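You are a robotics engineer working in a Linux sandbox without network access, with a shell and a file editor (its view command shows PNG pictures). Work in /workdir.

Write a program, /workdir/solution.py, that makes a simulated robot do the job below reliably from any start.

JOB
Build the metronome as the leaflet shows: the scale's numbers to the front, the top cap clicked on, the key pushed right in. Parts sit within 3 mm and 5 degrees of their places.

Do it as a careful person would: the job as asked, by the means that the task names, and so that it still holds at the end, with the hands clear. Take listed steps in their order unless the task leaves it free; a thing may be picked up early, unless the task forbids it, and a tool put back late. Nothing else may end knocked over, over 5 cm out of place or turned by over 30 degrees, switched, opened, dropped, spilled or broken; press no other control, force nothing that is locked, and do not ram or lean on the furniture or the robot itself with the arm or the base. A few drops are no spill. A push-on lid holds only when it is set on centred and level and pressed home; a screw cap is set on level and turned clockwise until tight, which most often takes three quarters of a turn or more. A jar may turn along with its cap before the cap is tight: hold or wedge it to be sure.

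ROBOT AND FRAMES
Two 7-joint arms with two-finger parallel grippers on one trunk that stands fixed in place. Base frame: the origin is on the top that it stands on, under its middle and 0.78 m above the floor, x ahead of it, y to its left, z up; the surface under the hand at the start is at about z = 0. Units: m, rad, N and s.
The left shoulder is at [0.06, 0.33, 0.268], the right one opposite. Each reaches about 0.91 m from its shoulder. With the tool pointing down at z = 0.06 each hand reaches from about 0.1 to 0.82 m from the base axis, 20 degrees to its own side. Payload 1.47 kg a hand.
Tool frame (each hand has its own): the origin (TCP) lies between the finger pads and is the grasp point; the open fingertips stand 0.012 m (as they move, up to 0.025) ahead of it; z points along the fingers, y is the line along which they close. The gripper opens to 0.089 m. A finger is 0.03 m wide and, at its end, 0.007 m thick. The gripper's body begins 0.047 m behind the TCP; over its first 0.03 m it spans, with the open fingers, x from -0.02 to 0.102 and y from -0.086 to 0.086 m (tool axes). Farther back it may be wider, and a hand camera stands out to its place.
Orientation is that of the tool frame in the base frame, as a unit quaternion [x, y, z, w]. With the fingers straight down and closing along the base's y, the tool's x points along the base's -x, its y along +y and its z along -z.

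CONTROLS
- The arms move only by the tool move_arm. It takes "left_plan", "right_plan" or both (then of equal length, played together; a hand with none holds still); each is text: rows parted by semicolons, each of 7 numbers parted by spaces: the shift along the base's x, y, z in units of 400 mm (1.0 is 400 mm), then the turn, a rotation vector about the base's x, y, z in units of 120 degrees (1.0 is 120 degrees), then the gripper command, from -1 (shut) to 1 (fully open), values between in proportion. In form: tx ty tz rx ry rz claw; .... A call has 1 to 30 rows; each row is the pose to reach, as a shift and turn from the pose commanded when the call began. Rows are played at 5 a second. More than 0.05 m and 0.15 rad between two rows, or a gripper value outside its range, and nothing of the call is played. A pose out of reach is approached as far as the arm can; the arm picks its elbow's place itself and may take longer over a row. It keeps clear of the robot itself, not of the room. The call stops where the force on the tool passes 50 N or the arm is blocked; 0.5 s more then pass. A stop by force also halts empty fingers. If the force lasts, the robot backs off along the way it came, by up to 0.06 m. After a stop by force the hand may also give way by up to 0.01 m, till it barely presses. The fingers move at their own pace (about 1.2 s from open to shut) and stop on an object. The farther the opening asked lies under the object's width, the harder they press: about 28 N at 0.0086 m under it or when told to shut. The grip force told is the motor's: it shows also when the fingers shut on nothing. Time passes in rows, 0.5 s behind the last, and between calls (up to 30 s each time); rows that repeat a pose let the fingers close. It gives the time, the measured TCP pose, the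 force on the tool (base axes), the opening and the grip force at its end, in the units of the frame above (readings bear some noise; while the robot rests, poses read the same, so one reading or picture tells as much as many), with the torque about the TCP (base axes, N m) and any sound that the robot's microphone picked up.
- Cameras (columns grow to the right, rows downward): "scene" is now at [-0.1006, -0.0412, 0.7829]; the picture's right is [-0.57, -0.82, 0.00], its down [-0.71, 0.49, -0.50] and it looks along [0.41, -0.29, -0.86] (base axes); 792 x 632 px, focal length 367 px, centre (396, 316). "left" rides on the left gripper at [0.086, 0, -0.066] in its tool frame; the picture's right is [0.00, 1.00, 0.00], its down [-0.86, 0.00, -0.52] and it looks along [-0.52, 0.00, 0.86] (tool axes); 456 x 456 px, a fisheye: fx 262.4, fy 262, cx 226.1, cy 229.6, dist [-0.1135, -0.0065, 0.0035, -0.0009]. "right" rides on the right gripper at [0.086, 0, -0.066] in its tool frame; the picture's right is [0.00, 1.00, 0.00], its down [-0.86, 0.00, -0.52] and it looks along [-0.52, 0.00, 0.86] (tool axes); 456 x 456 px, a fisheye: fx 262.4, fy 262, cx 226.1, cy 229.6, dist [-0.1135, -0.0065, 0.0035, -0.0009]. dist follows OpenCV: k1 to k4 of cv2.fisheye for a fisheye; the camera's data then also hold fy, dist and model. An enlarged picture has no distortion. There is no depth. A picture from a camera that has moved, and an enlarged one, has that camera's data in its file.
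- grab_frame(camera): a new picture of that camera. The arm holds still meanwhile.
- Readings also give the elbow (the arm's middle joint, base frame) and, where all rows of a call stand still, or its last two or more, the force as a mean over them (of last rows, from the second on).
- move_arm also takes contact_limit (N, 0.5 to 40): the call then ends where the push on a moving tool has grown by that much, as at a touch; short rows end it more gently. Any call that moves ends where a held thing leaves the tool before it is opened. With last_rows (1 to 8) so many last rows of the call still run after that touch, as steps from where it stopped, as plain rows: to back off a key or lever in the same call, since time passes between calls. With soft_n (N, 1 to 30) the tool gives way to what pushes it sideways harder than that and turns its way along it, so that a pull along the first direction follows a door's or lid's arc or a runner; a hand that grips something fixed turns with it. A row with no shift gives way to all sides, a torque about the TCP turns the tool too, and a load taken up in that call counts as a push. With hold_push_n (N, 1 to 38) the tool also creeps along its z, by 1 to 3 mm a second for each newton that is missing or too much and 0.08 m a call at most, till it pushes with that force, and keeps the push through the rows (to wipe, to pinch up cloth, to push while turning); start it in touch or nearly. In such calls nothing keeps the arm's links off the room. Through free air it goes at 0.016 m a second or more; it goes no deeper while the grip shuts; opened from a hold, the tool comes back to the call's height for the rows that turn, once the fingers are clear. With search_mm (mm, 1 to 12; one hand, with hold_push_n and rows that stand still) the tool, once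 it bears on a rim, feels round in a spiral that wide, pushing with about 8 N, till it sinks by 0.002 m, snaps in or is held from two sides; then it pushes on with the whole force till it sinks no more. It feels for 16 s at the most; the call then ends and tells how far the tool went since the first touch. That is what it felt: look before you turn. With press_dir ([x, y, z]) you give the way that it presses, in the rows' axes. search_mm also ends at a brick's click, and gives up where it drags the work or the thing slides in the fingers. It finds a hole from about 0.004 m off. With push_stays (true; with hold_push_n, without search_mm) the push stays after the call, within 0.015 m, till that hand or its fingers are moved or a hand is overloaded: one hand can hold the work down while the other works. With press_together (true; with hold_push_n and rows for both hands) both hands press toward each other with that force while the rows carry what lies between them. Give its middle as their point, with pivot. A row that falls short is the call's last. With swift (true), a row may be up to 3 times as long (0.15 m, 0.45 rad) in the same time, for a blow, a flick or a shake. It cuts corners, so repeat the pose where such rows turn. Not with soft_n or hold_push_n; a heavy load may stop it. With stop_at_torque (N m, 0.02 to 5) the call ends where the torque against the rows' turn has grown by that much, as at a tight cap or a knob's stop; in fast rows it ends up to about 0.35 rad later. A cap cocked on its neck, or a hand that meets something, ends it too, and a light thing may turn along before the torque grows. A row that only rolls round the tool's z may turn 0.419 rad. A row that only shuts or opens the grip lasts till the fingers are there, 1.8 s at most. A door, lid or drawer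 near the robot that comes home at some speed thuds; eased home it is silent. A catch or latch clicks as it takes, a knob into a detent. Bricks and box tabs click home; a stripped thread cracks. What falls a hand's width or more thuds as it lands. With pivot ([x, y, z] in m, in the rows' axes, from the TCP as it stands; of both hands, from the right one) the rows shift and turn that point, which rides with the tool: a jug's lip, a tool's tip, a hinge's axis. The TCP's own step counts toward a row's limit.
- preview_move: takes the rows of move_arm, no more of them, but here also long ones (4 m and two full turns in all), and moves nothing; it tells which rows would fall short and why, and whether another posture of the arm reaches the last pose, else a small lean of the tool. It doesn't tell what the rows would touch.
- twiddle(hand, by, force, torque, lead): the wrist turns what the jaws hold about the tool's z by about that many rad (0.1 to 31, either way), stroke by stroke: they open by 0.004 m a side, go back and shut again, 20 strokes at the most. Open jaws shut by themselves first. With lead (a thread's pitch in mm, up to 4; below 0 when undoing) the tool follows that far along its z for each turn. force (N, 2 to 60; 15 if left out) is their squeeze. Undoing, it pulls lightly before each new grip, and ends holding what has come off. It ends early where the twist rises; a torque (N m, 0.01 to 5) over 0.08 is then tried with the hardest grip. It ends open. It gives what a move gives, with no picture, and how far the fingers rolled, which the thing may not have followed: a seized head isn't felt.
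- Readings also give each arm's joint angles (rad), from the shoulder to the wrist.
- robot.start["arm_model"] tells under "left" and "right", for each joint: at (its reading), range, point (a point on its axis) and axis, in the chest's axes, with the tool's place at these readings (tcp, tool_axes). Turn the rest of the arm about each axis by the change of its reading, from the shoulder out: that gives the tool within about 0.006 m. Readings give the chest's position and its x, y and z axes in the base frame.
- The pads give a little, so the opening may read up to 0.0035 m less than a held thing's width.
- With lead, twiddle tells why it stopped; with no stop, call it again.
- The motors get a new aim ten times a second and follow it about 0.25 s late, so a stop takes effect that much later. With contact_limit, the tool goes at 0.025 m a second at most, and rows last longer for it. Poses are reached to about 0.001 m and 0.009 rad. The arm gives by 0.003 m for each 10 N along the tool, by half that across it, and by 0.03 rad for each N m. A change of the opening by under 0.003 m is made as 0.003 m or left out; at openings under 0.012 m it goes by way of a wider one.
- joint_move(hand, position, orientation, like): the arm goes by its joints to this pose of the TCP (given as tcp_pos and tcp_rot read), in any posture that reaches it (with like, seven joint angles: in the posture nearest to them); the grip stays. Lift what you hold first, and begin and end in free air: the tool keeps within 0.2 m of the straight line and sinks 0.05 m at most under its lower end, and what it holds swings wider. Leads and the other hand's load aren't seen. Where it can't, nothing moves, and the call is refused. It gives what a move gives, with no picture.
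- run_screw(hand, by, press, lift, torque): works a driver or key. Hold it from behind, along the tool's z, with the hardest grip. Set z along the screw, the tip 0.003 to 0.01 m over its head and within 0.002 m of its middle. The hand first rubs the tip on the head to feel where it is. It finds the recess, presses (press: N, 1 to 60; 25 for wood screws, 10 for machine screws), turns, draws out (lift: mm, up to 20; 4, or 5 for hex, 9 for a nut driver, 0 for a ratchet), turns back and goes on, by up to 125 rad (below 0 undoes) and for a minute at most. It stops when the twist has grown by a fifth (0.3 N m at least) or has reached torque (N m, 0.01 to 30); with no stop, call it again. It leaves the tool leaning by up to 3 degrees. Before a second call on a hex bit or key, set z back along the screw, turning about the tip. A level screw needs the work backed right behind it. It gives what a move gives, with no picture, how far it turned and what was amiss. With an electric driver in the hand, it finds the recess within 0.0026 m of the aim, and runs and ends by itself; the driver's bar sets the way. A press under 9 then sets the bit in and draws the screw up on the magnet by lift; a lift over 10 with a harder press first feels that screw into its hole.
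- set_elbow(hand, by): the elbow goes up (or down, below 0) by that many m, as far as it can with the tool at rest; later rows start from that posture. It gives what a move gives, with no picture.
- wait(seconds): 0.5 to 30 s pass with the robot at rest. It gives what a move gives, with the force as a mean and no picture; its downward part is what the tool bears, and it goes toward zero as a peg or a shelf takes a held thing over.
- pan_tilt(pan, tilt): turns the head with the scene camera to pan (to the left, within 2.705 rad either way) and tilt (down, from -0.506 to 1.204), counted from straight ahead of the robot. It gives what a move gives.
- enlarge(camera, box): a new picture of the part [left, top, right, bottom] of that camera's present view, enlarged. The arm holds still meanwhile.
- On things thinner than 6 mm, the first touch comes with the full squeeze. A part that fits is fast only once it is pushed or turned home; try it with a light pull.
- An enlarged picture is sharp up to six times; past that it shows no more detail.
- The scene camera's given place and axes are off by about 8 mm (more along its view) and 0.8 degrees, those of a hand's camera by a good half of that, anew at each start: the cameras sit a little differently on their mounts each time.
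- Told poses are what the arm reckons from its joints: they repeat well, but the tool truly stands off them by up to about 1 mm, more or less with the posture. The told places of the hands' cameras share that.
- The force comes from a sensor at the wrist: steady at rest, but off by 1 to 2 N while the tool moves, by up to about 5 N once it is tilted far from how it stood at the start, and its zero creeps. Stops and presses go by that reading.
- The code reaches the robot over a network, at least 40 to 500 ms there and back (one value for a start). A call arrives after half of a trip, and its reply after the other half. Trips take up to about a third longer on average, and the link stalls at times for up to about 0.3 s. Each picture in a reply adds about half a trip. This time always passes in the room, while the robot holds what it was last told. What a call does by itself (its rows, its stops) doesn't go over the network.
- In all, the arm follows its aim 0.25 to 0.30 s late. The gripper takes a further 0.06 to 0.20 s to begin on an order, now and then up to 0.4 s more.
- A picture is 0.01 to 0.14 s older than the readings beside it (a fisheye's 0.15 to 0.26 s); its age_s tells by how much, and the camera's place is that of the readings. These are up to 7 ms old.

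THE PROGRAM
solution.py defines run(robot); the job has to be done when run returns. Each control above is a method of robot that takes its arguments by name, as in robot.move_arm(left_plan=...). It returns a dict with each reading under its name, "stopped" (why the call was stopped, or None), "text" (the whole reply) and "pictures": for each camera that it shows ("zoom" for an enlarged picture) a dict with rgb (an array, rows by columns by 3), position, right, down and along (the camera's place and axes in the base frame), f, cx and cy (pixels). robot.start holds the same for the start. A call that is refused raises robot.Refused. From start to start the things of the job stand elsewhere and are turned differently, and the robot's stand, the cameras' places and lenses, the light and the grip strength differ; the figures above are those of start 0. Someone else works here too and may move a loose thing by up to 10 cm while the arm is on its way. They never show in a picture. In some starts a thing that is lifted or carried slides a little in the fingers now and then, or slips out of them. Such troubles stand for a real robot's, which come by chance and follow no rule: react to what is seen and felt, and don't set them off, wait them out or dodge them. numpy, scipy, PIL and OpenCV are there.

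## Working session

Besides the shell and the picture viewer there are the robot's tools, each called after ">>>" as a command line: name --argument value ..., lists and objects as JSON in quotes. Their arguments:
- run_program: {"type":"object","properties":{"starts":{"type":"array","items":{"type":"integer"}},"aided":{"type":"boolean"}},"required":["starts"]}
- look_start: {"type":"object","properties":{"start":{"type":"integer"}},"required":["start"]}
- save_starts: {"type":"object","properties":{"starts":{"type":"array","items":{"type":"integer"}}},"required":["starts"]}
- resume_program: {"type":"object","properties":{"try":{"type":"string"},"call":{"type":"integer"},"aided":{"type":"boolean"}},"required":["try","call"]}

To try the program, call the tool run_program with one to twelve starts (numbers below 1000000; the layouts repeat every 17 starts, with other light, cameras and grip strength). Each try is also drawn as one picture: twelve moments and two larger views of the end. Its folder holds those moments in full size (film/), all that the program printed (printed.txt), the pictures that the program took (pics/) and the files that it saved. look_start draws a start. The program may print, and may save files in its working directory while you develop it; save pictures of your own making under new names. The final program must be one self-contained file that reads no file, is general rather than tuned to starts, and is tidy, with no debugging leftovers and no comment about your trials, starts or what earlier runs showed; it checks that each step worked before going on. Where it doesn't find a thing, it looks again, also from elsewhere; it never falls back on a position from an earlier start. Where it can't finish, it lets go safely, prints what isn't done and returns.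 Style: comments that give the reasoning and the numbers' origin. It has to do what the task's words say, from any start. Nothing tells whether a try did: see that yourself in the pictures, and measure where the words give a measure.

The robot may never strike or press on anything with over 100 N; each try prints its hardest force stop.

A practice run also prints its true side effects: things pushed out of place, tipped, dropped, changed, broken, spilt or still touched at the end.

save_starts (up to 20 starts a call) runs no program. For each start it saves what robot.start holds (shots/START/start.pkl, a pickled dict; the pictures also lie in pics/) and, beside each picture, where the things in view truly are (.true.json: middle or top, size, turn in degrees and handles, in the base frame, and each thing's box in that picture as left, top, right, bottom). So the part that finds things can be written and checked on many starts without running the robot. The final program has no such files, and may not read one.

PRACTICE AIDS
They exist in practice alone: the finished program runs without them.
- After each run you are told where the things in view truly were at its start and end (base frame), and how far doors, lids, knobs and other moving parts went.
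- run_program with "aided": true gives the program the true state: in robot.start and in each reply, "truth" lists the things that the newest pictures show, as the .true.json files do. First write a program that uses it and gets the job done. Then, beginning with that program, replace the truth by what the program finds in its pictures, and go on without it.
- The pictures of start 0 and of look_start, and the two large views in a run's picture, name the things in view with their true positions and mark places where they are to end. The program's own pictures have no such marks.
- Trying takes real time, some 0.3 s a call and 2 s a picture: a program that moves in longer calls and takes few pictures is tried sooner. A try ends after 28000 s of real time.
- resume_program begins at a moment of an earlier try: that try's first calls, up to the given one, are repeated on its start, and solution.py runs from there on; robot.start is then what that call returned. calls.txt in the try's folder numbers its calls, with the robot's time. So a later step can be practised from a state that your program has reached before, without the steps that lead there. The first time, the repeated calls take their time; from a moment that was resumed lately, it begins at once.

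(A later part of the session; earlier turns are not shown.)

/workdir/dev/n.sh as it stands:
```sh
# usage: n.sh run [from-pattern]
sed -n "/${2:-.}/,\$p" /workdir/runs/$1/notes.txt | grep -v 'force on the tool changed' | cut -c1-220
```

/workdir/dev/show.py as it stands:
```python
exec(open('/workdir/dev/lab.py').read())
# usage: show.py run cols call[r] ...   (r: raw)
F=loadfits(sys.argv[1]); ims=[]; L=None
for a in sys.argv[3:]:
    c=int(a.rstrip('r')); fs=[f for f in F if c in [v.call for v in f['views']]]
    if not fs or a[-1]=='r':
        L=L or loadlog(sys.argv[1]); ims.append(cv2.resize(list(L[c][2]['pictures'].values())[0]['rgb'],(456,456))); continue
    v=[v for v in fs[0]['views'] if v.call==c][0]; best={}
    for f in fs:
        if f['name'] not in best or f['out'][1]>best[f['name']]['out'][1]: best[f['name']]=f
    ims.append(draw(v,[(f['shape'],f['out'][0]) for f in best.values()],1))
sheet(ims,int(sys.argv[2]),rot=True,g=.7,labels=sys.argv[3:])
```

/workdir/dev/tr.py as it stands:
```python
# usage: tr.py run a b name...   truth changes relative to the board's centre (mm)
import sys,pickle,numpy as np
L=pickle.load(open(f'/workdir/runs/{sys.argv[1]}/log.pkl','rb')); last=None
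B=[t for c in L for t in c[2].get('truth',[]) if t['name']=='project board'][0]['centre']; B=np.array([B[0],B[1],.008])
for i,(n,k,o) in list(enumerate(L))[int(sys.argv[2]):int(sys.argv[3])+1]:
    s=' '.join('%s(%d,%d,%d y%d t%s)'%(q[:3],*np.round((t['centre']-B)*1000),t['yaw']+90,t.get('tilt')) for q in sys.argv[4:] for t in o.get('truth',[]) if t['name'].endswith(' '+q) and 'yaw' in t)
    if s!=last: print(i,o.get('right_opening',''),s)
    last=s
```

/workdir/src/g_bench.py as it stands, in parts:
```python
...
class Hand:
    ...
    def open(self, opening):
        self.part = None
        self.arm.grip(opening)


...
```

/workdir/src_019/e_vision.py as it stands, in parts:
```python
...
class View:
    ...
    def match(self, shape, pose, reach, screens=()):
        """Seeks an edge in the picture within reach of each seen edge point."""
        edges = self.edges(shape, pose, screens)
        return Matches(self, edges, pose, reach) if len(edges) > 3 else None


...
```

>>> run_program --starts '[2,7,9,16,4,6,8,10]' --aided true

```text
start 2: the program ran to its end; ended at 354 s after 186 calls; force stops 0; side effects: met weight is still touched; picture: runs/021_start2/film.png
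truly, at the start (base frame, m): clockwork movement middle [0.22, -0.066, 0.028], turned 63.0 degrees; tempo scale middle [0.309, -0.225, 0.083], turned -90.0 degrees; pendulum rod middle [0.302, -0.153, 0.086], turned -90.0 degrees; sliding weight middle [0.225, -0.255, 0.016], turned 172.0 degrees; pyramid case middle [0.208, -0.508, 0.1], turned -150.0 degrees; winding key middle [0.211, -0.651, 0.022], turned -90.0 degrees; top cap middle [0.326, -0.65, 0.022], turned -69.0 degrees; mug middle [0.588, -0.169, 0.588], turned -95.0 degrees; silver bangle middle [0.28, -0.87, 0.006], turned 0.0 degrees; bench lamp middle [0.501, -0.04, 0.228], turned -90.0 degrees; ultrasonic cleaner start button middle [0.407, -0.77, 0.048], slid to -0.0 (shut 0.0, open 0.003); desk calculator middle [0.588, -0.333, 0.549], turned 8.0 degrees; running medal middle [0.36, -0.88, 0.003], turned 0.0 degrees
truly, at the end (base frame, m): clockwork movement middle [0.257, -0.36, 0.044], turned -91.0 degrees; tempo scale middle [0.261, -0.359, 0.127], turned -91.0 degrees; pendulum rod middle [0.242, -0.36, 0.116], turned -103.0 degrees; sliding weight middle [0.247, -0.36, 0.229], turned -70.0 degrees; pyramid case middle [0.208, -0.508, 0.1], turned -150.0 degrees; winding key middle [0.211, -0.651, 0.022], turned -90.0 degrees; top cap middle [0.326, -0.65, 0.022], turned -69.0 degrees; metronome plinth middle [0.26, -0.36, 0.023], turned -90.0 degrees; project board middle [0.259, -0.36, 0.019], turned -90.0 degrees; leaflet middle [0.45, -0.36, 0.154], turned -90.0 degrees
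truly, parts that move: ultrasonic cleaner start button slides from 0 (shut) to 3 (open) mm: -0 at the start, -0 to -0 on the way, -0 at the end; ultrasonic cleaner lid turns from 0 (shut) to 100 (open) degrees: -0 at the start, -0 to -0 on the way, -0 at the end; bench lamp switch slides from 0 (shut) to 2 (open) mm: -0 at the start, -0 to -0 on the way, -0 at the end
the weight does not go in

start 7: the program ran to its end; ended at 531 s after 246 calls; force stops 0; side effects: none; picture: runs/021_start7/film.png
truly, at the start (base frame, m): clockwork movement middle [0.22, -0.185, 0.028], turned -82.0 degrees; tempo scale middle [0.309, -0.175, 0.083], turned -90.0 degrees; pendulum rod middle [0.302, -0.103, 0.086], turned -90.0 degrees; sliding weight middle [0.312, -0.214, 0.016], turned -173.0 degrees; pyramid case middle [0.216, -0.479, 0.1], turned 80.0 degrees; winding key middle [0.211, -0.601, 0.022], turned -90.0 degrees; top cap middle [0.296, -0.595, 0.022], turned -90.0 degrees; cell phone middle [0.589, 0.025, 0.545], turned -80.0 degrees; mug middle [0.588, -0.119, 0.588], turned -95.0 degrees; battery tester middle [0.587, 0.049, 0.563], turned 2.0 degrees; rechargeable battery middle [0.562, 0.127, 0.547], turned -75.0 degrees; desk calculator seven button middle [0.546, -0.265, 0.561], slid to -0.0 (shut 0.0, open 0.003); desk calculator eight button middle [0.572, -0.26, 0.561], slid to -0.0 (shut 0.0, open 0.003); desk calculator four button middle [0.551, -0.29, 0.561], slid to -0.0 (shut 0.0, open 0.003); desk calculator nine button middle [0.597, -0.255, 0.561], slid to -0.0 (shut 0.0, open 0.003); desk calculator middle [0.588, -0.275, 0.549], turned 11.0 degrees
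truly, at the end (base frame, m): clockwork movement middle [0.257, -0.311, 0.044], turned -92.0 degrees; tempo scale middle [0.255, -0.311, 0.127], turned -92.0 degrees; pendulum rod middle [0.238, -0.312, 0.116], turned -107.0 degrees; sliding weight middle [0.238, -0.313, 0.135], turned 65.0 degrees; pyramid case middle [0.258, -0.312, 0.116], turned -90.0 degrees; winding key middle [0.253, -0.355, 0.047], turned -92.0 degrees; top cap middle [0.245, -0.312, 0.219], turned -91.0 degrees; metronome plinth middle [0.259, -0.312, 0.023], turned -90.0 degrees; project board middle [0.259, -0.31, 0.019], turned -90.0 degrees; leaflet middle [0.45, -0.31, 0.154], turned -90.0 degrees; rechargeable battery middle [0.562, 0.127, 0.547], turned -75.0 degrees; ultrasonic cleaner lid middle [0.497, -0.66, 0.124], turned to -0.0 degrees (shut 0.0, open 100.0); ultrasonic cleaner start button middle [0.407, -0.72, 0.048], slid to -0.0 (shut 0.0, open 0.003); ultrasonic cleaner middle [0.478, -0.66, 0.06], turned -90.0 degrees; battery tester middle [0.587, 0.049, 0.563], turned 2.0 degrees; pencil cup middle [0.6, -0.52, 0.048], turned 0.0 degrees
truly, parts that move: desk calculator seven button slides from 0 (shut) to 3 (open) mm: -0 at the start, -0 to -0 on the way, -0 at the end; desk calculator eight button slides from 0 (shut) to 3 (open) mm: -0 at the start, -0 to -0 on the way, -0 at the end; desk calculator four button slides from 0 (shut) to 3 (open) mm: -0 at the start, -0 to -0 on the way, -0 at the end; desk calculator nine button slides from 0 (shut) to 3 (open) mm: -0 at the start, -0 to -0 on the way, -0 at the end; ultrasonic cleaner start button slides from 0 (shut) to 3 (open) mm: -0 at the start, -0 to -0 on the way, -0 at the end; ultrasonic cleaner lid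 turns from 0 (shut) to 100 (open) degrees: -0 at the start, -0 to -0 on the way, -0 at the end; desk calculator one button slides from 0 (shut) to 3 (open) mm: -0 at the start, -0 to -0 on the way, -0 at the end; desk calculator clear button slides from 0 (shut) to 3 (open) mm: -0 at the start, -0 to -0 on the way, -0 at the end

start 9: the program ran to its end; ended at 235 s after 98 calls; force stops 0; side effects: met scale is still touched; picture: runs/021_start9/film.png
truly, at the start (base frame, m): clockwork movement middle [0.256, -0.204, 0.028], turned -174.0 degrees; tempo scale middle [0.309, -0.175, 0.083], turned -90.0 degrees; pendulum rod middle [0.302, -0.103, 0.086], turned -90.0 degrees; sliding weight middle [0.197, -0.015, 0.016], turned 99.0 degrees; pyramid case middle [0.272, -0.485, 0.1], turned -96.0 degrees; winding key middle [0.212, -0.601, 0.022], turned -90.0 degrees; top cap middle [0.297, -0.595, 0.022], turned -90.0 degrees; mug middle [0.588, -0.119, 0.588], turned -95.0 degrees; desk calculator seven button middle [0.559, -0.268, 0.561], slid to -0.0 (shut 0.0, open 0.003); rechargeable battery middle [0.565, 0.257, 0.547], turned -87.0 degrees; desk calculator eight button middle [0.585, -0.265, 0.561], slid to -0.0 (shut 0.0, open 0.003); desk calculator four button middle [0.562, -0.294, 0.561], slid to -0.0 (shut 0.0, open 0.003); bench lamp middle [0.501, 0.01, 0.228], turned -90.0 degrees; desk calculator middle [0.6, -0.282, 0.549], turned 5.0 degrees; silver bangle middle [0.28, -0.82, 0.006], turned 0.0 degrees
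truly, at the end (base frame, m): clockwork movement middle [0.257, -0.309, 0.044], turned -90.0 degrees; tempo scale middle [0.255, -0.309, 0.139], turned -90.0 degrees; pendulum rod middle [0.302, -0.103, 0.086], turned -90.0 degrees; sliding weight middle [0.197, -0.015, 0.016], turned 99.0 degrees; pyramid case middle [0.272, -0.485, 0.1], turned -96.0 degrees; winding key middle [0.212, -0.601, 0.022], turned -90.0 degrees; metronome plinth middle [0.26, -0.31, 0.023], turned -90.0 degrees; project board middle [0.259, -0.31, 0.019], turned -90.0 degrees; leaflet middle [0.45, -0.31, 0.154], turned -90.0 degrees; rechargeable battery middle [0.565, 0.257, 0.547], turned -87.0 degrees; battery tester middle [0.584, 0.068, 0.563], turned 12.0 degrees; battery tester contact spring middle [0.569, 0.036, 0.574], slid to -0.0 (shut 0.0, open 0.002); cell phone middle [0.589, 0.045, 0.545], turned -71.0 degrees; ultrasonic cleaner lid middle [0.497, -0.66, 0.124], turned to -0.0 degrees (shut 0.0, open 100.0); battery tester test button middle [0.608, 0.053, 0.576], slid to -0.0 (shut 0.0, open 0.003); battery charger plug middle [0.688, -0.38, 0.15], turned -90.0 degrees
truly, parts that move: desk calculator seven button slides from 0 (shut) to 3 (open) mm: -0 at the start, -0 to -0 on the way, -0 at the end; desk calculator eight button slides from 0 (shut) to 3 (open) mm: -0 at the start, -0 to -0 on the way, -0 at the end; desk calculator four button slides from 0 (shut) to 3 (open) mm: -0 at the start, -0 to -0 on the way, -0 at the end; ultrasonic cleaner start button slides from 0 (shut) to 3 (open) mm: -0 at the start, -0 to -0 on the way, -0 at the end; ultrasonic cleaner lid turns from 0 (shut) to 100 (open) degrees: -0 at the start, -0 to -0 on the way, -0 at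 the end; bench lamp switch slides from 0 (shut) to 2 (open) mm: -0 at the start, -0 to -0 on the way, -0 at the end; battery tester contact spring slides from 0 (shut) to 2 (open) mm: -0 at the start, -0 to -0 on the way, -0 at the end; battery tester test button slides from 0 (shut) to 3 (open) mm: -0 at the start, -0 to -0 on the way, -0 at the end
the scale does not go in

start 16: the program ran to its end; ended at 550 s after 270 calls; force stops 0; side effects: none; picture: runs/021_start16/film.png
truly, at the start (base frame, m): clockwork movement middle [0.259, -0.253, 0.028], turned -87.0 degrees; tempo scale middle [0.309, -0.225, 0.083], turned -90.0 degrees; pendulum rod middle [0.302, -0.153, 0.086], turned -90.0 degrees; sliding weight middle [0.278, -0.072, 0.016], turned 61.0 degrees; pyramid case middle [0.232, -0.541, 0.1], turned 174.0 degrees; winding key middle [0.211, -0.651, 0.022], turned -90.0 degrees; top cap middle [0.296, -0.645, 0.022], turned -90.0 degrees; cell phone middle [0.593, -0.034, 0.545], turned -85.0 degrees; mug middle [0.588, -0.169, 0.588], turned -95.0 degrees; silver bangle middle [0.28, -0.87, 0.006], turned 0.0 degrees; desk calculator seven button middle [0.555, -0.319, 0.561], slid to -0.0 (shut 0.0, open 0.003); bench lamp middle [0.501, -0.04, 0.228], turned -90.0 degrees; ultrasonic cleaner start button middle [0.407, -0.77, 0.048], slid to -0.0 (shut 0.0, open 0.003); desk calculator eight button middle [0.581, -0.318, 0.561], slid to -0.0 (shut 0.0, open 0.003); desk calculator four button middle [0.555, -0.345, 0.561], slid to -0.0 (shut 0.0, open 0.003); running medal middle [0.36, -0.88, 0.003], turned 0.0 degrees
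truly, at the end (base frame, m): clockwork movement middle [0.258, -0.36, 0.044], turned -93.0 degrees; tempo scale middle [0.255, -0.36, 0.127], turned -93.0 degrees; pendulum rod middle [0.24, -0.36, 0.116], turned -133.0 degrees; sliding weight middle [0.24, -0.362, 0.135], turned 35.0 degrees; pyramid case middle [0.259, -0.361, 0.116], turned -91.0 degrees; winding key middle [0.254, -0.408, 0.045], turned -92.0 degrees; top cap middle [0.247, -0.361, 0.219], turned -90.0 degrees; metronome plinth middle [0.26, -0.361, 0.023], turned -91.0 degrees; project board middle [0.259, -0.359, 0.019], turned -90.0 degrees; leaflet middle [0.45, -0.36, 0.154], turned -90.0 degrees; battery charger middle [0.452, -0.47, 0.016], turned -90.0 degrees; ultrasonic cleaner lid middle [0.497, -0.71, 0.124], turned to -0.0 degrees (shut 0.0, open 100.0); ultrasonic cleaner start button middle [0.407, -0.77, 0.048], slid to -0.0 (shut 0.0, open 0.003); ultrasonic cleaner middle [0.478, -0.71, 0.06], turned -90.0 degrees; pencil cup middle [0.6, -0.57, 0.048], turned 0.0 degrees; rechargeable battery middle [0.649, 0.081, 0.547], turned -105.0 degrees
truly, parts that move: desk calculator seven button slides from 0 (shut) to 3 (open) mm: -0 at the start, -0 to -0 on the way, -0 at the end; ultrasonic cleaner start button slides from 0 (shut) to 3 (open) mm: -0 at the start, -0 to -0 on the way, -0 at the end; desk calculator eight button slides from 0 (shut) to 3 (open) mm: -0 at the start, -0 to -0 on the way, -0 at the end; desk calculator four button slides from 0 (shut) to 3 (open) mm: -0 at the start, -0 to -0 on the way, -0 at the end; ultrasonic cleaner lid turns from 0 (shut) to 100 (open) degrees: -0 at the start, -0 to -0 on the way, -0 at the end; desk calculator one button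 slides from 0 (shut) to 3 (open) mm: -0 at the start, -0 to -0 on the way, -0 at the end; desk calculator clear button slides from 0 (shut) to 3 (open) mm: -0 at the start, -0 to -0 on the way, -0 at the end; desk calculator zero button slides from 0 (shut) to 3 (open) mm: -0 at the start, -0 to -0 on the way, -0 at the end

start 4: the program ran to its end; ended at 578 s after 243 calls; force stops 0; side effects: none; picture: runs/021_start4/film.png
truly, at the start (base frame, m): clockwork movement middle [0.219, -0.022, 0.028], turned 157.0 degrees; tempo scale middle [0.309, -0.175, 0.083], turned -90.0 degrees; pendulum rod middle [0.302, -0.103, 0.086], turned -90.0 degrees; sliding weight middle [0.252, -0.09, 0.016], turned -81.0 degrees; pyramid case middle [0.271, -0.485, 0.1], turned -96.0 degrees; winding key middle [0.211, -0.601, 0.022], turned -90.0 degrees; top cap middle [0.296, -0.595, 0.022], turned -90.0 degrees; mug middle [0.588, -0.119, 0.588], turned -95.0 degrees; silver bangle middle [0.28, -0.82, 0.006], turned 0.0 degrees; desk calculator middle [0.588, -0.275, 0.549], turned 11.0 degrees; bench lamp middle [0.501, 0.01, 0.228], turned -90.0 degrees; ultrasonic cleaner start button middle [0.407, -0.72, 0.048], slid to -0.0 (shut 0.0, open 0.003); running medal middle [0.36, -0.83, 0.003], turned 0.0 degrees; denim patch middle [0.263, -0.996, 0.001], its own corners [[0.198, -1.065, 0.001], [0.326, -1.058, 0.005], [0.325, -0.931, 0.001], [0.197, -0.937, 0.001]], 100% lying open; leaflet middle [0.45, -0.31, 0.154], turned -90.0 degrees
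truly, at the end (base frame, m): clockwork movement middle [0.257, -0.311, 0.044], turned -92.0 degrees; tempo scale middle [0.255, -0.311, 0.127], turned -92.0 degrees; pendulum rod middle [0.239, -0.309, 0.116], turned -101.0 degrees; sliding weight middle [0.239, -0.308, 0.135], turned -157.0 degrees; pyramid case middle [0.258, -0.313, 0.116], turned -91.0 degrees; winding key middle [0.253, -0.356, 0.046], turned -92.0 degrees; top cap middle [0.246, -0.312, 0.219], turned -91.0 degrees; metronome plinth middle [0.259, -0.312, 0.023], turned -91.0 degrees; project board middle [0.259, -0.309, 0.019], turned -90.0 degrees; leaflet middle [0.45, -0.31, 0.154], turned -90.0 degrees; ultrasonic cleaner lid middle [0.497, -0.66, 0.124], turned to -0.0 degrees (shut 0.0, open 100.0); ultrasonic cleaner middle [0.478, -0.66, 0.06], turned -90.0 degrees; ultrasonic cleaner start button middle [0.407, -0.72, 0.048], slid to -0.0 (shut 0.0, open 0.003); pencil cup middle [0.6, -0.52, 0.048], turned 0.0 degrees; battery tester middle [0.577, 0.042, 0.563], turned 9.0 degrees; battery tester contact spring middle [0.561, 0.01, 0.574], slid to -0.0 (shut 0.0, open 0.002)
truly, parts that move: ultrasonic cleaner start button slides from 0 (shut) to 3 (open) mm: -0 at the start, -0 to -0 on the way, -0 at the end; ultrasonic cleaner lid turns from 0 (shut) to 100 (open) degrees: -0 at the start, -0 to -0 on the way, -0 at the end; bench lamp switch slides from 0 (shut) to 2 (open) mm: -0 at the start, -0 to -0 on the way, -0 at the end; battery tester contact spring slides from 0 (shut) to 2 (open) mm: -0 at the start, -0 to -0 on the way, -0 at the end
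the case is not where it was

start 6: the program ran to its end; ended at 480 s after 248 calls; force stops 0; side effects: none; picture: runs/021_start6/film.png
truly, at the start (base frame, m): clockwork movement middle [0.233, -0.176, 0.028], turned -55.0 degrees; tempo scale middle [0.309, -0.175, 0.083], turned -90.0 degrees; pendulum rod middle [0.302, -0.103, 0.086], turned -90.0 degrees; sliding weight middle [0.285, -0.066, 0.016], turned 147.0 degrees; pyramid case middle [0.272, -0.485, 0.1], turned -96.0 degrees; winding key middle [0.212, -0.601, 0.022], turned -90.0 degrees; top cap middle [0.294, -0.609, 0.022], turned 99.0 degrees; rechargeable battery middle [0.54, 0.168, 0.547], turned -50.0 degrees; mug middle [0.588, -0.119, 0.588], turned -95.0 degrees; desk calculator seven button middle [0.546, -0.265, 0.561], slid to -0.0 (shut 0.0, open 0.003); desk calculator eight button middle [0.572, -0.26, 0.561], slid to -0.0 (shut 0.0, open 0.003); desk calculator four button middle [0.551, -0.29, 0.561], slid to -0.0 (shut 0.0, open 0.003); silver bangle middle [0.28, -0.82, 0.006], turned 0.0 degrees; desk calculator nine button middle [0.597, -0.255, 0.561], slid to -0.0 (shut 0.0, open 0.003); desk calculator middle [0.588, -0.275, 0.549], turned 11.0 degrees; desk calculator five button middle [0.577, -0.285, 0.561], slid to -0.0 (shut 0.0, open 0.003)
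truly, at the end (base frame, m): clockwork movement middle [0.257, -0.312, 0.044], turned -92.0 degrees; tempo scale middle [0.255, -0.312, 0.127], turned -92.0 degrees; pendulum rod middle [0.238, -0.309, 0.115], turned -107.0 degrees; sliding weight middle [0.238, -0.308, 0.135], turned 48.0 degrees; pyramid case middle [0.26, -0.313, 0.116], turned -90.0 degrees; winding key middle [0.254, -0.356, 0.046], turned -91.0 degrees; top cap middle [0.247, -0.313, 0.219], turned 90.0 degrees; metronome plinth middle [0.259, -0.313, 0.023], turned -90.0 degrees; project board middle [0.259, -0.31, 0.019], turned -90.0 degrees; leaflet middle [0.45, -0.31, 0.154], turned -90.0 degrees; rechargeable battery middle [0.54, 0.168, 0.547], turned -50.0 degrees; ultrasonic cleaner lid middle [0.497, -0.66, 0.124], turned to -0.0 degrees (shut 0.0, open 100.0); ultrasonic cleaner middle [0.478, -0.66, 0.06], turned -90.0 degrees; ultrasonic cleaner start button middle [0.407, -0.72, 0.048], slid to -0.0 (shut 0.0, open 0.003); battery tester middle [0.589, 0.068, 0.563], turned -2.0 degrees; pencil cup middle [0.6, -0.52, 0.048], turned 0.0 degrees
truly, parts that move: desk calculator seven button slides from 0 (shut) to 3 (open) mm: -0 at the start, -0 to -0 on the way, -0 at the end; desk calculator eight button slides from 0 (shut) to 3 (open) mm: -0 at the start, -0 to -0 on the way, -0 at the end; desk calculator four button slides from 0 (shut) to 3 (open) mm: -0 at the start, -0 to -0 on the way, -0 at the end; desk calculator nine button slides from 0 (shut) to 3 (open) mm: -0 at the start, -0 to -0 on the way, -0 at the end; desk calculator five button slides from 0 (shut) to 3 (open) mm: -0 at the start, -0 to -0 on the way, -0 at the end; ultrasonic cleaner start button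 slides from 0 (shut) to 3 (open) mm: -0 at the start, -0 to -0 on the way, -0 at the end; ultrasonic cleaner lid turns from 0 (shut) to 100 (open) degrees: -0 at the start, -0 to -0 on the way, -0 at the end; desk calculator one button slides from 0 (shut) to 3 (open) mm: -0 at the start, -0 to -0 on the way, -0 at the end

start 8: the program ran to its end; ended at 527 s after 263 calls; force stops 0; side effects: none; picture: runs/021_start8/film.png
truly, at the start (base frame, m): clockwork movement middle [0.21, -0.2, 0.028], turned 169.0 degrees; tempo scale middle [0.309, -0.175, 0.083], turned -90.0 degrees; pendulum rod middle [0.302, -0.103, 0.086], turned -90.0 degrees; sliding weight middle [0.217, -0.03, 0.016], turned -82.0 degrees; pyramid case middle [0.228, -0.455, 0.1], turned -114.0 degrees; winding key middle [0.211, -0.601, 0.022], turned -90.0 degrees; top cap middle [0.28, -0.606, 0.022], turned -49.0 degrees; mug middle [0.588, -0.119, 0.588], turned -95.0 degrees; desk calculator seven button middle [0.553, -0.264, 0.561], slid to -0.0 (shut 0.0, open 0.003); desk calculator eight button middle [0.579, -0.262, 0.561], slid to -0.0 (shut 0.0, open 0.003); desk calculator four button middle [0.556, -0.29, 0.561], slid to -0.0 (shut 0.0, open 0.003); desk calculator middle [0.594, -0.278, 0.549], turned 6.0 degrees; silver bangle middle [0.28, -0.82, 0.006], turned 0.0 degrees; bench lamp middle [0.501, 0.01, 0.228], turned -90.0 degrees; ultrasonic cleaner start button middle [0.407, -0.72, 0.048], slid to -0.0 (shut 0.0, open 0.003)
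truly, at the end (base frame, m): clockwork movement middle [0.257, -0.312, 0.044], turned -92.0 degrees; tempo scale middle [0.255, -0.312, 0.127], turned -93.0 degrees; pendulum rod middle [0.239, -0.313, 0.116], turned -108.0 degrees; sliding weight middle [0.238, -0.313, 0.135], turned -138.0 degrees; pyramid case middle [0.259, -0.313, 0.116], turned -90.0 degrees; winding key middle [0.254, -0.356, 0.046], turned -92.0 degrees; top cap middle [0.247, -0.313, 0.219], turned -180.0 degrees; metronome plinth middle [0.259, -0.313, 0.023], turned -90.0 degrees; project board middle [0.259, -0.31, 0.019], turned -90.0 degrees; leaflet middle [0.45, -0.31, 0.154], turned -90.0 degrees; ultrasonic cleaner lid middle [0.497, -0.66, 0.124], turned to -0.0 degrees (shut 0.0, open 100.0); ultrasonic cleaner start button middle [0.407, -0.72, 0.048], slid to -0.0 (shut 0.0, open 0.003); ultrasonic cleaner middle [0.478, -0.66, 0.06], turned -90.0 degrees; pencil cup middle [0.6, -0.52, 0.048], turned 0.0 degrees; battery tester middle [0.595, 0.034, 0.563], turned 2.0 degrees; battery tester contact spring middle [0.575, 0.005, 0.574], slid to -0.0 (shut 0.0, open 0.002)
truly, parts that move: desk calculator seven button slides from 0 (shut) to 3 (open) mm: -0 at the start, -0 to -0 on the way, -0 at the end; desk calculator eight button slides from 0 (shut) to 3 (open) mm: -0 at the start, -0 to -0 on the way, -0 at the end; desk calculator four button slides from 0 (shut) to 3 (open) mm: -0 at the start, -0 to -0 on the way, -0 at the end; ultrasonic cleaner start button slides from 0 (shut) to 3 (open) mm: -0 at the start, -0 to -0 on the way, -0 at the end; ultrasonic cleaner lid turns from 0 (shut) to 100 (open) degrees: -0 at the start, -0 to -0 on the way, -0 at the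 end; bench lamp switch slides from 0 (shut) to 2 (open) mm: -0 at the start, -0 to -0 on the way, -0 at the end; battery tester contact spring slides from 0 (shut) to 2 (open) mm: -0 at the start, -0 to -0 on the way, -0 at the end

start 10: the program ran to its end; ended at 528 s after 268 calls; force stops 0; side effects: none; picture: runs/021_start10/film.png
truly, at the start (base frame, m): clockwork movement middle [0.22, -0.185, 0.028], turned -82.0 degrees; tempo scale middle [0.309, -0.175, 0.083], turned -90.0 degrees; pendulum rod middle [0.302, -0.103, 0.086], turned -90.0 degrees; sliding weight middle [0.197, -0.021, 0.016], turned -98.0 degrees; pyramid case middle [0.27, -0.439, 0.1], turned 91.0 degrees; winding key middle [0.211, -0.601, 0.022], turned -90.0 degrees; top cap middle [0.278, -0.591, 0.022], turned 126.0 degrees; battery tester middle [0.587, 0.052, 0.563], turned 5.0 degrees; mug middle [0.588, -0.119, 0.588], turned -95.0 degrees; desk calculator seven button middle [0.549, -0.255, 0.561], slid to -0.0 (shut 0.0, open 0.003); desk calculator eight button middle [0.575, -0.254, 0.561], slid to -0.0 (shut 0.0, open 0.003); desk calculator four button middle [0.55, -0.281, 0.561], slid to -0.0 (shut 0.0, open 0.003); desk calculator nine button middle [0.601, -0.254, 0.561], slid to -0.0 (shut 0.0, open 0.003); desk calculator middle [0.588, -0.272, 0.549], turned 1.0 degrees; desk calculator five button middle [0.576, -0.28, 0.561], slid to -0.0 (shut 0.0, open 0.003); desk calculator one button middle [0.55, -0.307, 0.561], slid to -0.0 (shut 0.0, open 0.003)
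truly, at the end (base frame, m): clockwork movement middle [0.258, -0.308, 0.044], turned -92.0 degrees; tempo scale middle [0.256, -0.308, 0.127], turned -91.0 degrees; pendulum rod middle [0.238, -0.309, 0.115], turned -109.0 degrees; sliding weight middle [0.238, -0.309, 0.135], turned -160.0 degrees; pyramid case middle [0.259, -0.309, 0.116], turned -89.0 degrees; winding key middle [0.255, -0.352, 0.047], turned -91.0 degrees; top cap middle [0.247, -0.309, 0.219], turned -89.0 degrees; metronome plinth middle [0.26, -0.309, 0.023], turned -90.0 degrees; project board middle [0.259, -0.31, 0.019], turned -90.0 degrees; leaflet middle [0.45, -0.31, 0.154], turned -90.0 degrees; ultrasonic cleaner lid middle [0.497, -0.66, 0.124], turned to -0.0 degrees (shut 0.0, open 100.0); ultrasonic cleaner start button middle [0.407, -0.72, 0.048], slid to -0.0 (shut 0.0, open 0.003); ultrasonic cleaner middle [0.478, -0.66, 0.06], turned -90.0 degrees; pencil cup middle [0.6, -0.52, 0.048], turned 0.0 degrees; battery tester middle [0.587, 0.052, 0.563], turned 5.0 degrees; battery tester contact spring middle [0.568, 0.022, 0.574], slid to -0.0 (shut 0.0, open 0.002)
truly, parts that move: desk calculator seven button slides from 0 (shut) to 3 (open) mm: -0 at the start, -0 to -0 on the way, -0 at the end; desk calculator eight button slides from 0 (shut) to 3 (open) mm: -0 at the start, -0 to -0 on the way, -0 at the end; desk calculator four button slides from 0 (shut) to 3 (open) mm: -0 at the start, -0 to -0 on the way, -0 at the end; desk calculator nine button slides from 0 (shut) to 3 (open) mm: -0 at the start, -0 to -0 on the way, -0 at the end; desk calculator five button slides from 0 (shut) to 3 (open) mm: -0 at the start, -0 to -0 on the way, -0 at the end; desk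 calculator one button slides from 0 (shut) to 3 (open) mm: -0 at the start, -0 to -0 on the way, -0 at the end; ultrasonic cleaner start button slides from 0 (shut) to 3 (open) mm: -0 at the start, -0 to -0 on the way, -0 at the end; ultrasonic cleaner lid turns from 0 (shut) to 100 (open) degrees: -0 at the start, -0 to -0 on the way, -0 at the end
the weight is not where it was
```

```bash
cd /workdir; sh dev/n.sh 021_start2 "== rod" | grep -v " see \| opening\|check mov" | cut -c1-120; echo; sh dev/n.sh 021_start9 "== scale" | cut -c1-120; echo; for s in 16 7 4 6 8 10; do sh dev/n.sh 021_start$s "== key" | grep "left\|press\|search\|check" | cut -c1-200; done
```

```text
81 == rod 0 False
89 held rod [-2.4 -0.3 0.3 -0.2 1.0 0.0] 0.54
92 held rod [-2.2 -0.4 -0.2 -0.2 0.8 0.0] 0.67
92 base movement [-0.1 0.0 -0.0 -0.0 -0.0 0.2] 0.72
94 left -0.60 force [-0.3 -0.2 0.7] at [0.5 0.0 -0.6 -0.0 -0.1 -0.2]
98 press -0.6:3 -0.4:7 -0.5:3 -0.4:1 force [0.4 0.0 0.8]
100 balance [-0.4 0.8 -0.4 0.3 0.3 -0.2] [0.0 -0.7 0.2]
109 check scale [-4.5 0.2 44.7 0.2 0.1 -0.7] 0.62
109 check rod [-19.9 -0.7 30.4 0.3 0.7 0.5] 0.49
109 loose rod [-0.3 -0.0 0.8 0.5 1.2 0.5] 0.48
109 straighten rod 1
114 balance [0.0 0.7 -0.1 0.1 0.1 -0.0] [0.1 0.0 0.2]
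123 check scale [-4.1 0.3 44.8 0.1 0.0 -1.4] 0.65
123 check rod [-20.0 -0.0 30.4 0.7 1.4 -0.1] 0.53
123 loose rod [-0.4 -0.3 1.3 0.6 1.8 0.3] 0.53
123 straighten rod 1
128 balance [-0.2 0.1 -0.2 0.0 0.2 0.1] [0.2 -0.9 0.1]
137 check scale [-4.3 0.5 44.9 0.1 0.0 -1.5] 0.65
137 check rod [-19.9 0.1 30.3 0.7 1.3 -0.4] 0.53
137 loose rod [-0.3 -0.2 1.1 0.8 1.8 0.4] 0.53
137 == weight 1 False
146 held weight [-0.3 -0.1 -0.6 -0.0 0.7 -0.0] 0.70
152 held weight [-0.6 -0.1 -1.1 -0.0 0.7 -0.0] 0.76
152 base rod [-0.6 0.7 -0.0 0.3 0.0 -0.0] 0.56
154 left 74.02 force [0.3 0.1 1.5] at [0.9 0.1 74.0 -0.2 0.1 -0.0]
162 held weight [2.4 -0.1 3.1 -0.1 -6.0 -0.0] 0.66
162 base rod [-0.1 0.2 -0.0 0.1 0.0 0.0] 0.59
164 left 76.73 force [0.1 -0.1 1.3] at [0.3 0.0 76.7 0.0 0.1 -0.1]
172 held weight [0.8 0.0 -0.8 0.0 -0.6 -0.0] 0.29
172 base rod [0.3 -0.1 0.0 -0.0 0.0 0.0] 0.57
174 left 63.80 force [-0.7 0.1 0.5] at [0.3 0.4 63.8 0.2 -0.0 -0.1]
182 held weight [-0.2 0.0 -1.6 0.0 1.0 0.0] 0.31
182 base rod [0.1 0.1 0.0 -0.4 0.1 -0.0] 0.60
184 left 63.68 force [-0.5 0.3 0.6] at [0.6 0.6 63.7 0.0 -0.0 -0.0]
186 TROUBLE the weight does not go in

57 == scale 0 False
60 see scale [-0.1 0.0 -0.0 -0.6 1.1 0.2] 0.84
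63 see scale [0.2 -0.1 -0.0 -0.2 -0.1 0.0] 0.85
64 opening 3.70 force [0.2 0.0 -0.1]
66 held scale [0.1 -3.1 -0.0 -1.4 -0.2 0.1] 0.84
69 held scale [-0.3 -3.7 1.6 -2.2 -0.0 0.0] 0.89
69 base movement [-0.2 -0.1 -0.0 -0.0 -0.0 0.2] 0.76
71 left 25.08 force [-0.2 0.2 -0.1] at [-0.3 -0.9 25.1 -0.4 -0.1 0.2]
72 search force [-1.6 0.5 4.8] at [1.3 1.7 24.2 0.2 0.3 1.1]
77 held scale [-0.4 -2.4 1.4 -1.6 0.0 0.0] 0.85
77 base movement [0.3 0.8 -0.0 -0.0 0.0 0.1] 0.74
79 left 23.88 force [-0.6 0.0 0.7] at [1.5 -0.9 23.9 -0.2 -0.4 -1.2]
80 search force [-1.6 1.7 4.7] at [2.5 -1.0 23.3 0.5 -0.1 -1.6]
85 held scale [-0.1 2.3 0.6 0.7 -0.1 0.1] 0.86
85 base movement [1.0 -0.1 -0.0 -0.0 0.0 0.0] 0.75
87 left 22.90 force [0.3 -0.4 -0.3] at [0.6 -1.7 22.9 -0.6 -0.2 0.7]
88 search force [1.2 -1.2 2.7] at [-1.3 -2.5 22.7 -1.1 -0.6 -0.3]
93 held scale [0.4 4.7 0.8 1.7 -0.4 0.2] 0.87
93 base movement [-0.5 0.0 -0.0 -0.0 -0.0 -0.2] 0.73
95 left 22.83 force [-0.1 -0.3 -1.6] at [-0.1 2.0 22.8 0.6 0.2 1.3]
96 search force [0.7 -2.7 3.1] at [-1.5 -0.5 22.4 -0.1 -0.4 0.0]
98 TROUBLE the scale does not go in

223 left 11.12 force [0.1 0.7 -0.3] at [-0.7 -11.1 0.3 0.2 -0.3 -0.6]
224 search force [-1.2 -6.3 -0.1] at [-0.8 -4.3 2.3 -0.4 -0.5 -0.7]
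259 press 4.3:7 4.0:11 3.5:12 3.1:13 2.3:15 1.7:15 0.8:16 0.4:17 -0.2:19 -0.8:21 -1.3:21 -1.9:24 -2.5:16 -2.5:12 -2.1:5 -1.9:3 0.7:5 0.9:3 force [0.3 -2.7 0.8]
270 check plinth [-0.0 -0.1 -0.4 0.0 0.1 0.1] 0.65
270 check key [-5.0 -46.7 38.0 0.1 3.1 -1.3] 0.34
207 left 9.32 force [0.8 1.5 0.1] at [0.7 -9.3 0.0 0.0 -0.3 0.1]
235 press 9.3:2 9.2:4 8.2:5 6.9:6 6.2:7 4.8:9 3.9:9 2.7:9 2.0:9 -0.4:9 -1.4:9 -2.5:9 -4.4:10 -4.4:11 -4.7:15 -4.8:16 -5.1:18 -5.4:10 -5.4:4 -5.2:1 force [2.9 -1.5 1.3]
246 check plinth [-0.3 -0.6 -0.1 0.1 0.2 0.0] 0.70
246 check key [-5.8 -43.7 38.4 0.6 -0.2 -2.5] 0.46
209 left 12.72 force [0.0 1.1 0.9] at [-0.4 -12.7 0.4 0.2 -0.1 -0.1]
210 search force [-0.5 -4.2 0.4] at [-0.7 -3.5 1.7 -0.2 -1.1 -0.2]
232 press 3.4:6 3.3:8 2.5:10 1.6:12 1.4:12 0.5:14 0.1:16 -0.6:17 -1.5:17 -2.4:19 -3.7:11 -3.6:5 -3.5:2 force [1.0 -2.1 0.4]
243 check plinth [-0.0 -0.6 0.1 0.0 0.1 0.0] 0.70
243 check key [-5.4 -44.9 38.0 1.0 -1.3 -2.7] 0.51
208 left 13.34 force [0.3 0.0 0.1] at [-0.4 -13.3 -0.5 -0.1 -0.0 0.3]
209 search force [-3.4 -5.6 1.8] at [1.0 -4.4 0.1 0.2 0.5 0.4]
237 press 4.4:7 4.3:10 3.5:12 3.0:12 2.2:13 -0.9:12 -1.2:13 -2.6:13 -3.3:14 -4.8:13 -5.6:16 -5.7:17 -5.9:20 -6.1:22 -6.0:15 -5.9:7 -5.8:4 -5.8:2 force [2.0 -1.9 1.5]
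248 check plinth [0.2 -1.3 -0.0 0.0 0.0 -0.2] 0.75
248 check key [-5.4 -45.1 38.2 0.9 -1.7 -2.0] 0.46
223 left 11.31 force [0.0 0.4 0.3] at [1.1 -11.3 0.1 0.0 0.1 0.0]
224 search force [-1.6 -5.6 0.7] at [0.5 -5.4 0.9 -0.4 -1.1 0.1]
252 press 5.2:7 5.2:9 4.9:11 3.9:12 2.9:13 0.7:12 -0.7:12 -1.7:12 -1.9:14 -2.4:16 -3.6:16 -4.0:17 -4.3:20 -4.3:13 -4.1:8 -4.2:3 -3.9:3 force [1.7 -2.9 1.5]
263 check plinth [0.2 -1.4 -0.1 0.0 0.2 0.0] 0.70
263 check key [-5.1 -45.2 38.1 1.1 -0.7 -2.3] 0.48
225 left 10.74 force [0.2 0.5 0.6] at [-0.2 -10.7 0.7 -0.0 -0.3 0.5]
257 press 10.3:2 9.8:3 9.3:5 8.2:6 7.2:6 7.1:8 5.5:9 4.8:11 3.8:11 2.1:12 0.8:12 0.3:11 -1.2:12 -2.8:12 -4.1:12 -5.4:13 -5.7:16 -5.7:17 -5.9:19 -6.0:13 -5.7:6 -5.6:2 force [2.8 -2.2 2.3]
268 check plinth [0.0 2.2 -0.2 0.0 0.1 0.1] 0.72
268 check key [-4.2 -40.9 38.2 0.8 -2.2 -0.8] 0.48
```

```bash
cd /workdir && for s in 4 6 7 8 10 16; do echo "-- $s"; grep "weight off\|check rod\|straighten\|== case\|== key\|elbow" runs/021_start$s/notes.txt | cut -c1-70 | tr '\n' ';'; echo; python dev/tr.py 021_start$s 125 400 plinth movement weight | grep wei | awk 'NR==1{print} {l2=l1;l1=l;l=$0} END{print l2; print l1; print l}'; done; python dev/show.py 021_start9 3 63 66 68
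```

```text
-- 4
2 elbow [-39.1 463.2 515.0];99 check rod [-19.6 0.5 30.0 0.2 -2.0 -0.3] 0.66;130 check rod [-19.8 0.8 30.0 1.0 -1.8 -0.5] 0.52;130 weight off [-2.4 -0.9 0.0 -0.0 -0.9 -0.1];130 == case 0 False;136 == case 0 False;191 == key 0 False;
125 0.0283 pli(1,0,15 y0 t0) mov(-2,0,36 y0 t0) wei(-22,0,127 y-33 t2)
230 0.0038 pli(0,2,15 y-1 t0) mov(-2,3,37 y-2 t2) wei(-21,10,128 y-35 t4)
232 0.0038 pli(0,2,15 y-1 t0) mov(-2,3,37 y-2 t2) wei(-21,9,128 y-35 t4)
233 0.022 pli(0,-2,15 y-1 t0) mov(-2,-1,36 y-2 t0) wei(-20,2,127 y-67 t1)
-- 6
2 elbow [-45.9 453.9 516.9];99 check rod [-19.6 -0.6 30.1 -1.1 -1.9 0.0] 0.61;132 check rod [-20.1 -0.4 30.1 -0.6 -1.7 -0.2] 0.53;132 weight off [-2.3 0.8 0.0 -0.0 -0.9 -0.1];132 == case 0 False;190 == key 0 False;
125 0.0241 pli(0,0,15 y0 t0) mov(-2,-1,36 y0 t0) wei(-22,0,127 y140 t2)
236 0.0041 pli(1,2,15 y0 t0) mov(-2,3,36 y-2 t0) wei(-20,7,127 y138 t2)
237 0.0041 pli(0,2,15 y0 t0) mov(-2,3,36 y-2 t0) wei(-20,7,127 y138 t2)
238 0.022 pli(0,-3,15 y0 t0) mov(-2,-2,36 y-2 t0) wei(-21,2,127 y138 t2)
-- 7
2 elbow [-40.9 460.1 516.0];98 check rod [-20.3 -0.7 30.1 -0.1 -0.9 -0.1] 0.62;130 check rod [-19.7 -0.4 30.1 0.5 -0.9 -0.0] 0.50;130 weight off [-0.4 -1.4 0.0 0.0 -0.9 0.2];130 == case 1 False;189 == key 0 False;
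125 0.0288 pli(0,0,15 y0 t0) mov(-2,-1,36 y0 t0) wei(-21,-2,127 y157 t1)
233 0.004 pli(1,1,15 y0 t0) mov(-1,2,36 y-2 t0) wei(-21,1,127 y155 t2)
236 0.022 pli(0,-2,15 y0 t0) mov(-2,-1,36 y-2 t0) wei(-21,-2,127 y155 t2)
237 0.022 pli(0,-2,15 y0 t0) mov(-2,-1,36 y-2 t0) wei(-21,-3,127 y155 t2)
-- 8
2 elbow [-39.2 461.0 516.0];103 check rod [-20.4 -0.4 30.2 0.3 -1.4 -0.4] 0.60;135 check rod [-20.4 -0.0 30.2 0.4 -1.5 -0.3] 0.48;135 weight off [-2.8 -0.7 0.0 0.0 -0.9 0.1];135 straighten weight 10;149 check rod [-20.0 0.4 30.2 0.5 -1.9 -0.3] 0.48;149 weight off [-2.3 -0.7 0.1 0.0 -0.9 0.1];149 == case 0 False;205 == key 0 False;
125 0.0208 pli(0,0,15 y0 t0) mov(-2,0,36 y0 t0) wei(-23,0,128 y-45 t2)
252 0.004 pli(1,1,15 y0 t0) mov(-1,3,36 y-2 t1) wei(-20,8,127 y-47 t3)
253 0.022 pli(0,-3,15 y0 t0) mov(-2,-2,36 y-2 t0) wei(-20,-3,127 y-48 t1)
254 0.022 pli(0,-3,15 y0 t0) mov(-2,-2,36 y-2 t0) wei(-21,-3,127 y-48 t1)
-- 10
2 elbow [-47.1 452.0 517.9];97 check rod [-19.7 -0.5 29.9 0.9 -1.6 -0.1] 0.63;138 check rod [-19.4 -0.7 29.9 0.6 -1.9 0.6] 0.46;138 weight off [-2.6 -0.7 0.0 0.0 -0.9 -0.3];138 straighten weight 10;152 check rod [-19.2 -1.3 29.9 0.8 -1.9 0.9] 0.50;152 weight off [-2.3 -1.0 0.0 0.0 -0.9 -0.0];152 == case 1 False;207 == key 0 False;
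125 0.0201 pli(1,0,15 y0 t0) mov(-2,-1,36 y1 t0) wei(-21,-2,127 y-62 t1)
253 0.0042 pli(1,1,15 y0 t0) mov(-1,3,36 y-2 t0) wei(-21,2,127 y-70 t2)
255 0.0042 pli(1,1,15 y0 t0) mov(-1,3,36 y-2 t0) wei(-21,1,127 y-70 t2)
256 0.0042 pli(1,1,15 y0 t0) mov(-1,2,36 y-2 t0) wei(-21,1,127 y-70 t2)
-- 16
2 elbow [-53.9 440.9 520.1];98 check rod [-19.7 -0.4 29.7 0.3 -1.3 0.6] 0.62;129 check rod [-19.5 -0.7 29.7 0.6 -1.4 0.7] 0.53;129 weight off [-1.5 -0.9 0.0 -0.0 -0.9 0.4];129 == case 0 False;206 == key 0 False;
125 0.0889 pli(1,0,15 y0 t0) mov(-2,-1,36 y1 t0) wei(-21,-2,127 y116 t1)
259 0.0038 pli(1,0,15 y-1 t0) mov(-1,1,37 y-3 t2) wei(-20,8,127 y112 t4)
260 0.022 pli(1,-1,15 y-1 t0) mov(-1,0,36 y-3 t0) wei(-19,-1,127 y125 t1)
262 0.022 pli(1,-1,15 y-1 t0) mov(-1,0,36 y-3 t0) wei(-19,-2,127 y125 t1)
```

View /tmp/m.png

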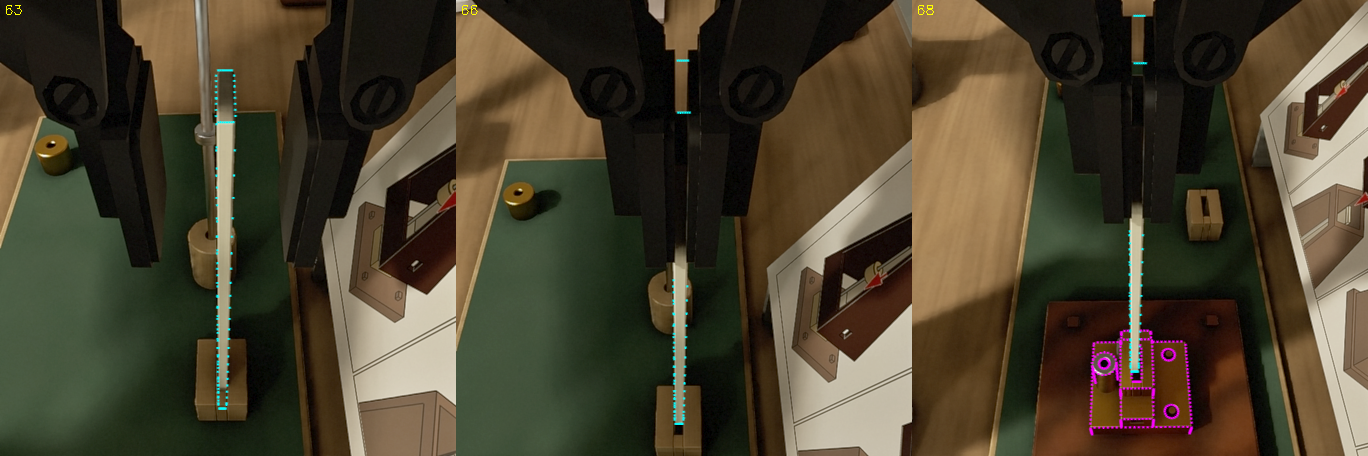

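```bash
cd /workdir && python - <<'E'
import glob,re,pickle,numpy as np
for f in sorted(glob.glob('runs/0[12]*/notes.txt')):
    if int(f[5:8])<18: continue
    for l in open(f):
        m=re.match(r'(\d+) held (\w+) \[(.*)\] (.*)',l)
        if m:
            v=np.array(m[3].split(),float)
            if (abs(v[:3]).max()>2 or abs(v[3:]).max()>2 or float(m[4])<0.5) and not f.endswith(('021_start2/notes.txt','021_start9/notes.txt')): print(f[5:-10],l.strip())
for f in sorted(glob.glob('runs/*/log.pkl')):
    L=pickle.load(open(f,'rb'))
    for i,c in enumerate(L):
        if 'left the tool' in str(c[2].get('stopped')):
            print(f,i,c[2]['stopped'][:20])
            last=None
            for j,d in enumerate(L[:i+1]):
                o=d[2]
                if 'right_opening' in o and (j>i-4 or (o['right_grip_force']>5)!=last): 
                    print('   ',j,o['t'],o['right_tcp_pos'],o['right_opening']); last=o['right_grip_force']>5
E
for s in 4 10; do grep -B3 -A4 TROUBLE runs/021_start$s/notes.txt | cut -c1-100; done; python dev/tr.py 021_start4 0 140 case;  python dev/tr.py 021_start10 0 110 weight | grep wei
```

```text
018_start1 78 held rod [-0.2 0.3 -0.3 -0.0 0.0 0.0] 0.48
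018_start1 118 held weight [1.9 0.5 2.2 0.0 -4.9 0.1] 0.58
021_start7 79 held rod [-0.2 0.2 -0.7 0.1 0.2 -0.0] 0.49
021_start7 164 held cap [1.0 0.5 0.3 0.0 -2.3 0.1] 0.73
runs/007_start0/log.pkl 22 stopped in row 4 (ri
    0 0.0 [0.0684, -0.7304, 0.2665] 0.0889
    9 22.8 [0.3104, -0.6005, 0.0359] 0.0526
    20 40.6 [0.2401, -0.12, 0.2798] 0.0526
    21 42.2 [0.24, -0.1199, 0.2799] 0.0526
    22 43.6 [0.2574, -0.2396, 0.2803] 0.0207
runs/019_start9/log.pkl 66 stopped in row 9 (ri
    0 0.0 [0.0683, -0.7304, 0.3553] 0.0888
    26 53.7 [0.2482, -0.2046, 0.0369] 0.052
    34 69.4 [0.2241, -0.1746, 0.037] 0.0596
    41 82.0 [0.2175, -0.1713, 0.0392] 0.0481
    52 100.4 [0.2555, -0.3105, 0.0552] 0.0557
    63 127.8 [0.3099, -0.1749, 0.144] 0.0315
    65 130.1 [0.31, -0.1749, 0.1442] 0.0037
    66 132.4 [0.3109, -0.1747, 0.1863] 0.0
130 weight off [-2.4 -0.9 0.0 -0.0 -0.9 -0.1]
130 == case 0 False
132 see case [3.1 -12.1 -0.0 0.1 0.1 0.6] 0.21
132 TROUBLE the case is not where it was
136 find case [-22.2 -127.0 -0.1 -0.1 0.3 -7.1] 0.69
136 == case 0 False
138 see case [-0.1 0.0 0.0 -0.1 -0.1 0.2] 0.73
141 see case [-0.0 0.3 -0.0 0.0 -0.1 -0.2] 0.69
97 loose rod [0.4 0.2 0.3 0.7 -1.5 -0.7] 0.63
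97 == weight 0 False
100 see weight [8.3 -2.4 -0.1 0.0 0.0 -0.0] 0.24
100 TROUBLE the weight is not where it was
104 find weight [-40.7 -260.1 -0.1 -0.0 -0.0 0.1] 0.47
106 find weight [-62.8 288.6 -0.2 -0.0 -0.0 8.1] 0.69
106 == weight 0 False
108 see weight [0.6 0.3 -0.2 0.0 -0.0 -0.4] 0.61
0 0.0889 cas(12,-175,92 y-6 t0)
131 0.0623 cas(-22,-127,92 y-7 t0)
0 0.0889 wei(-62,289,8 y-8 t0)
```

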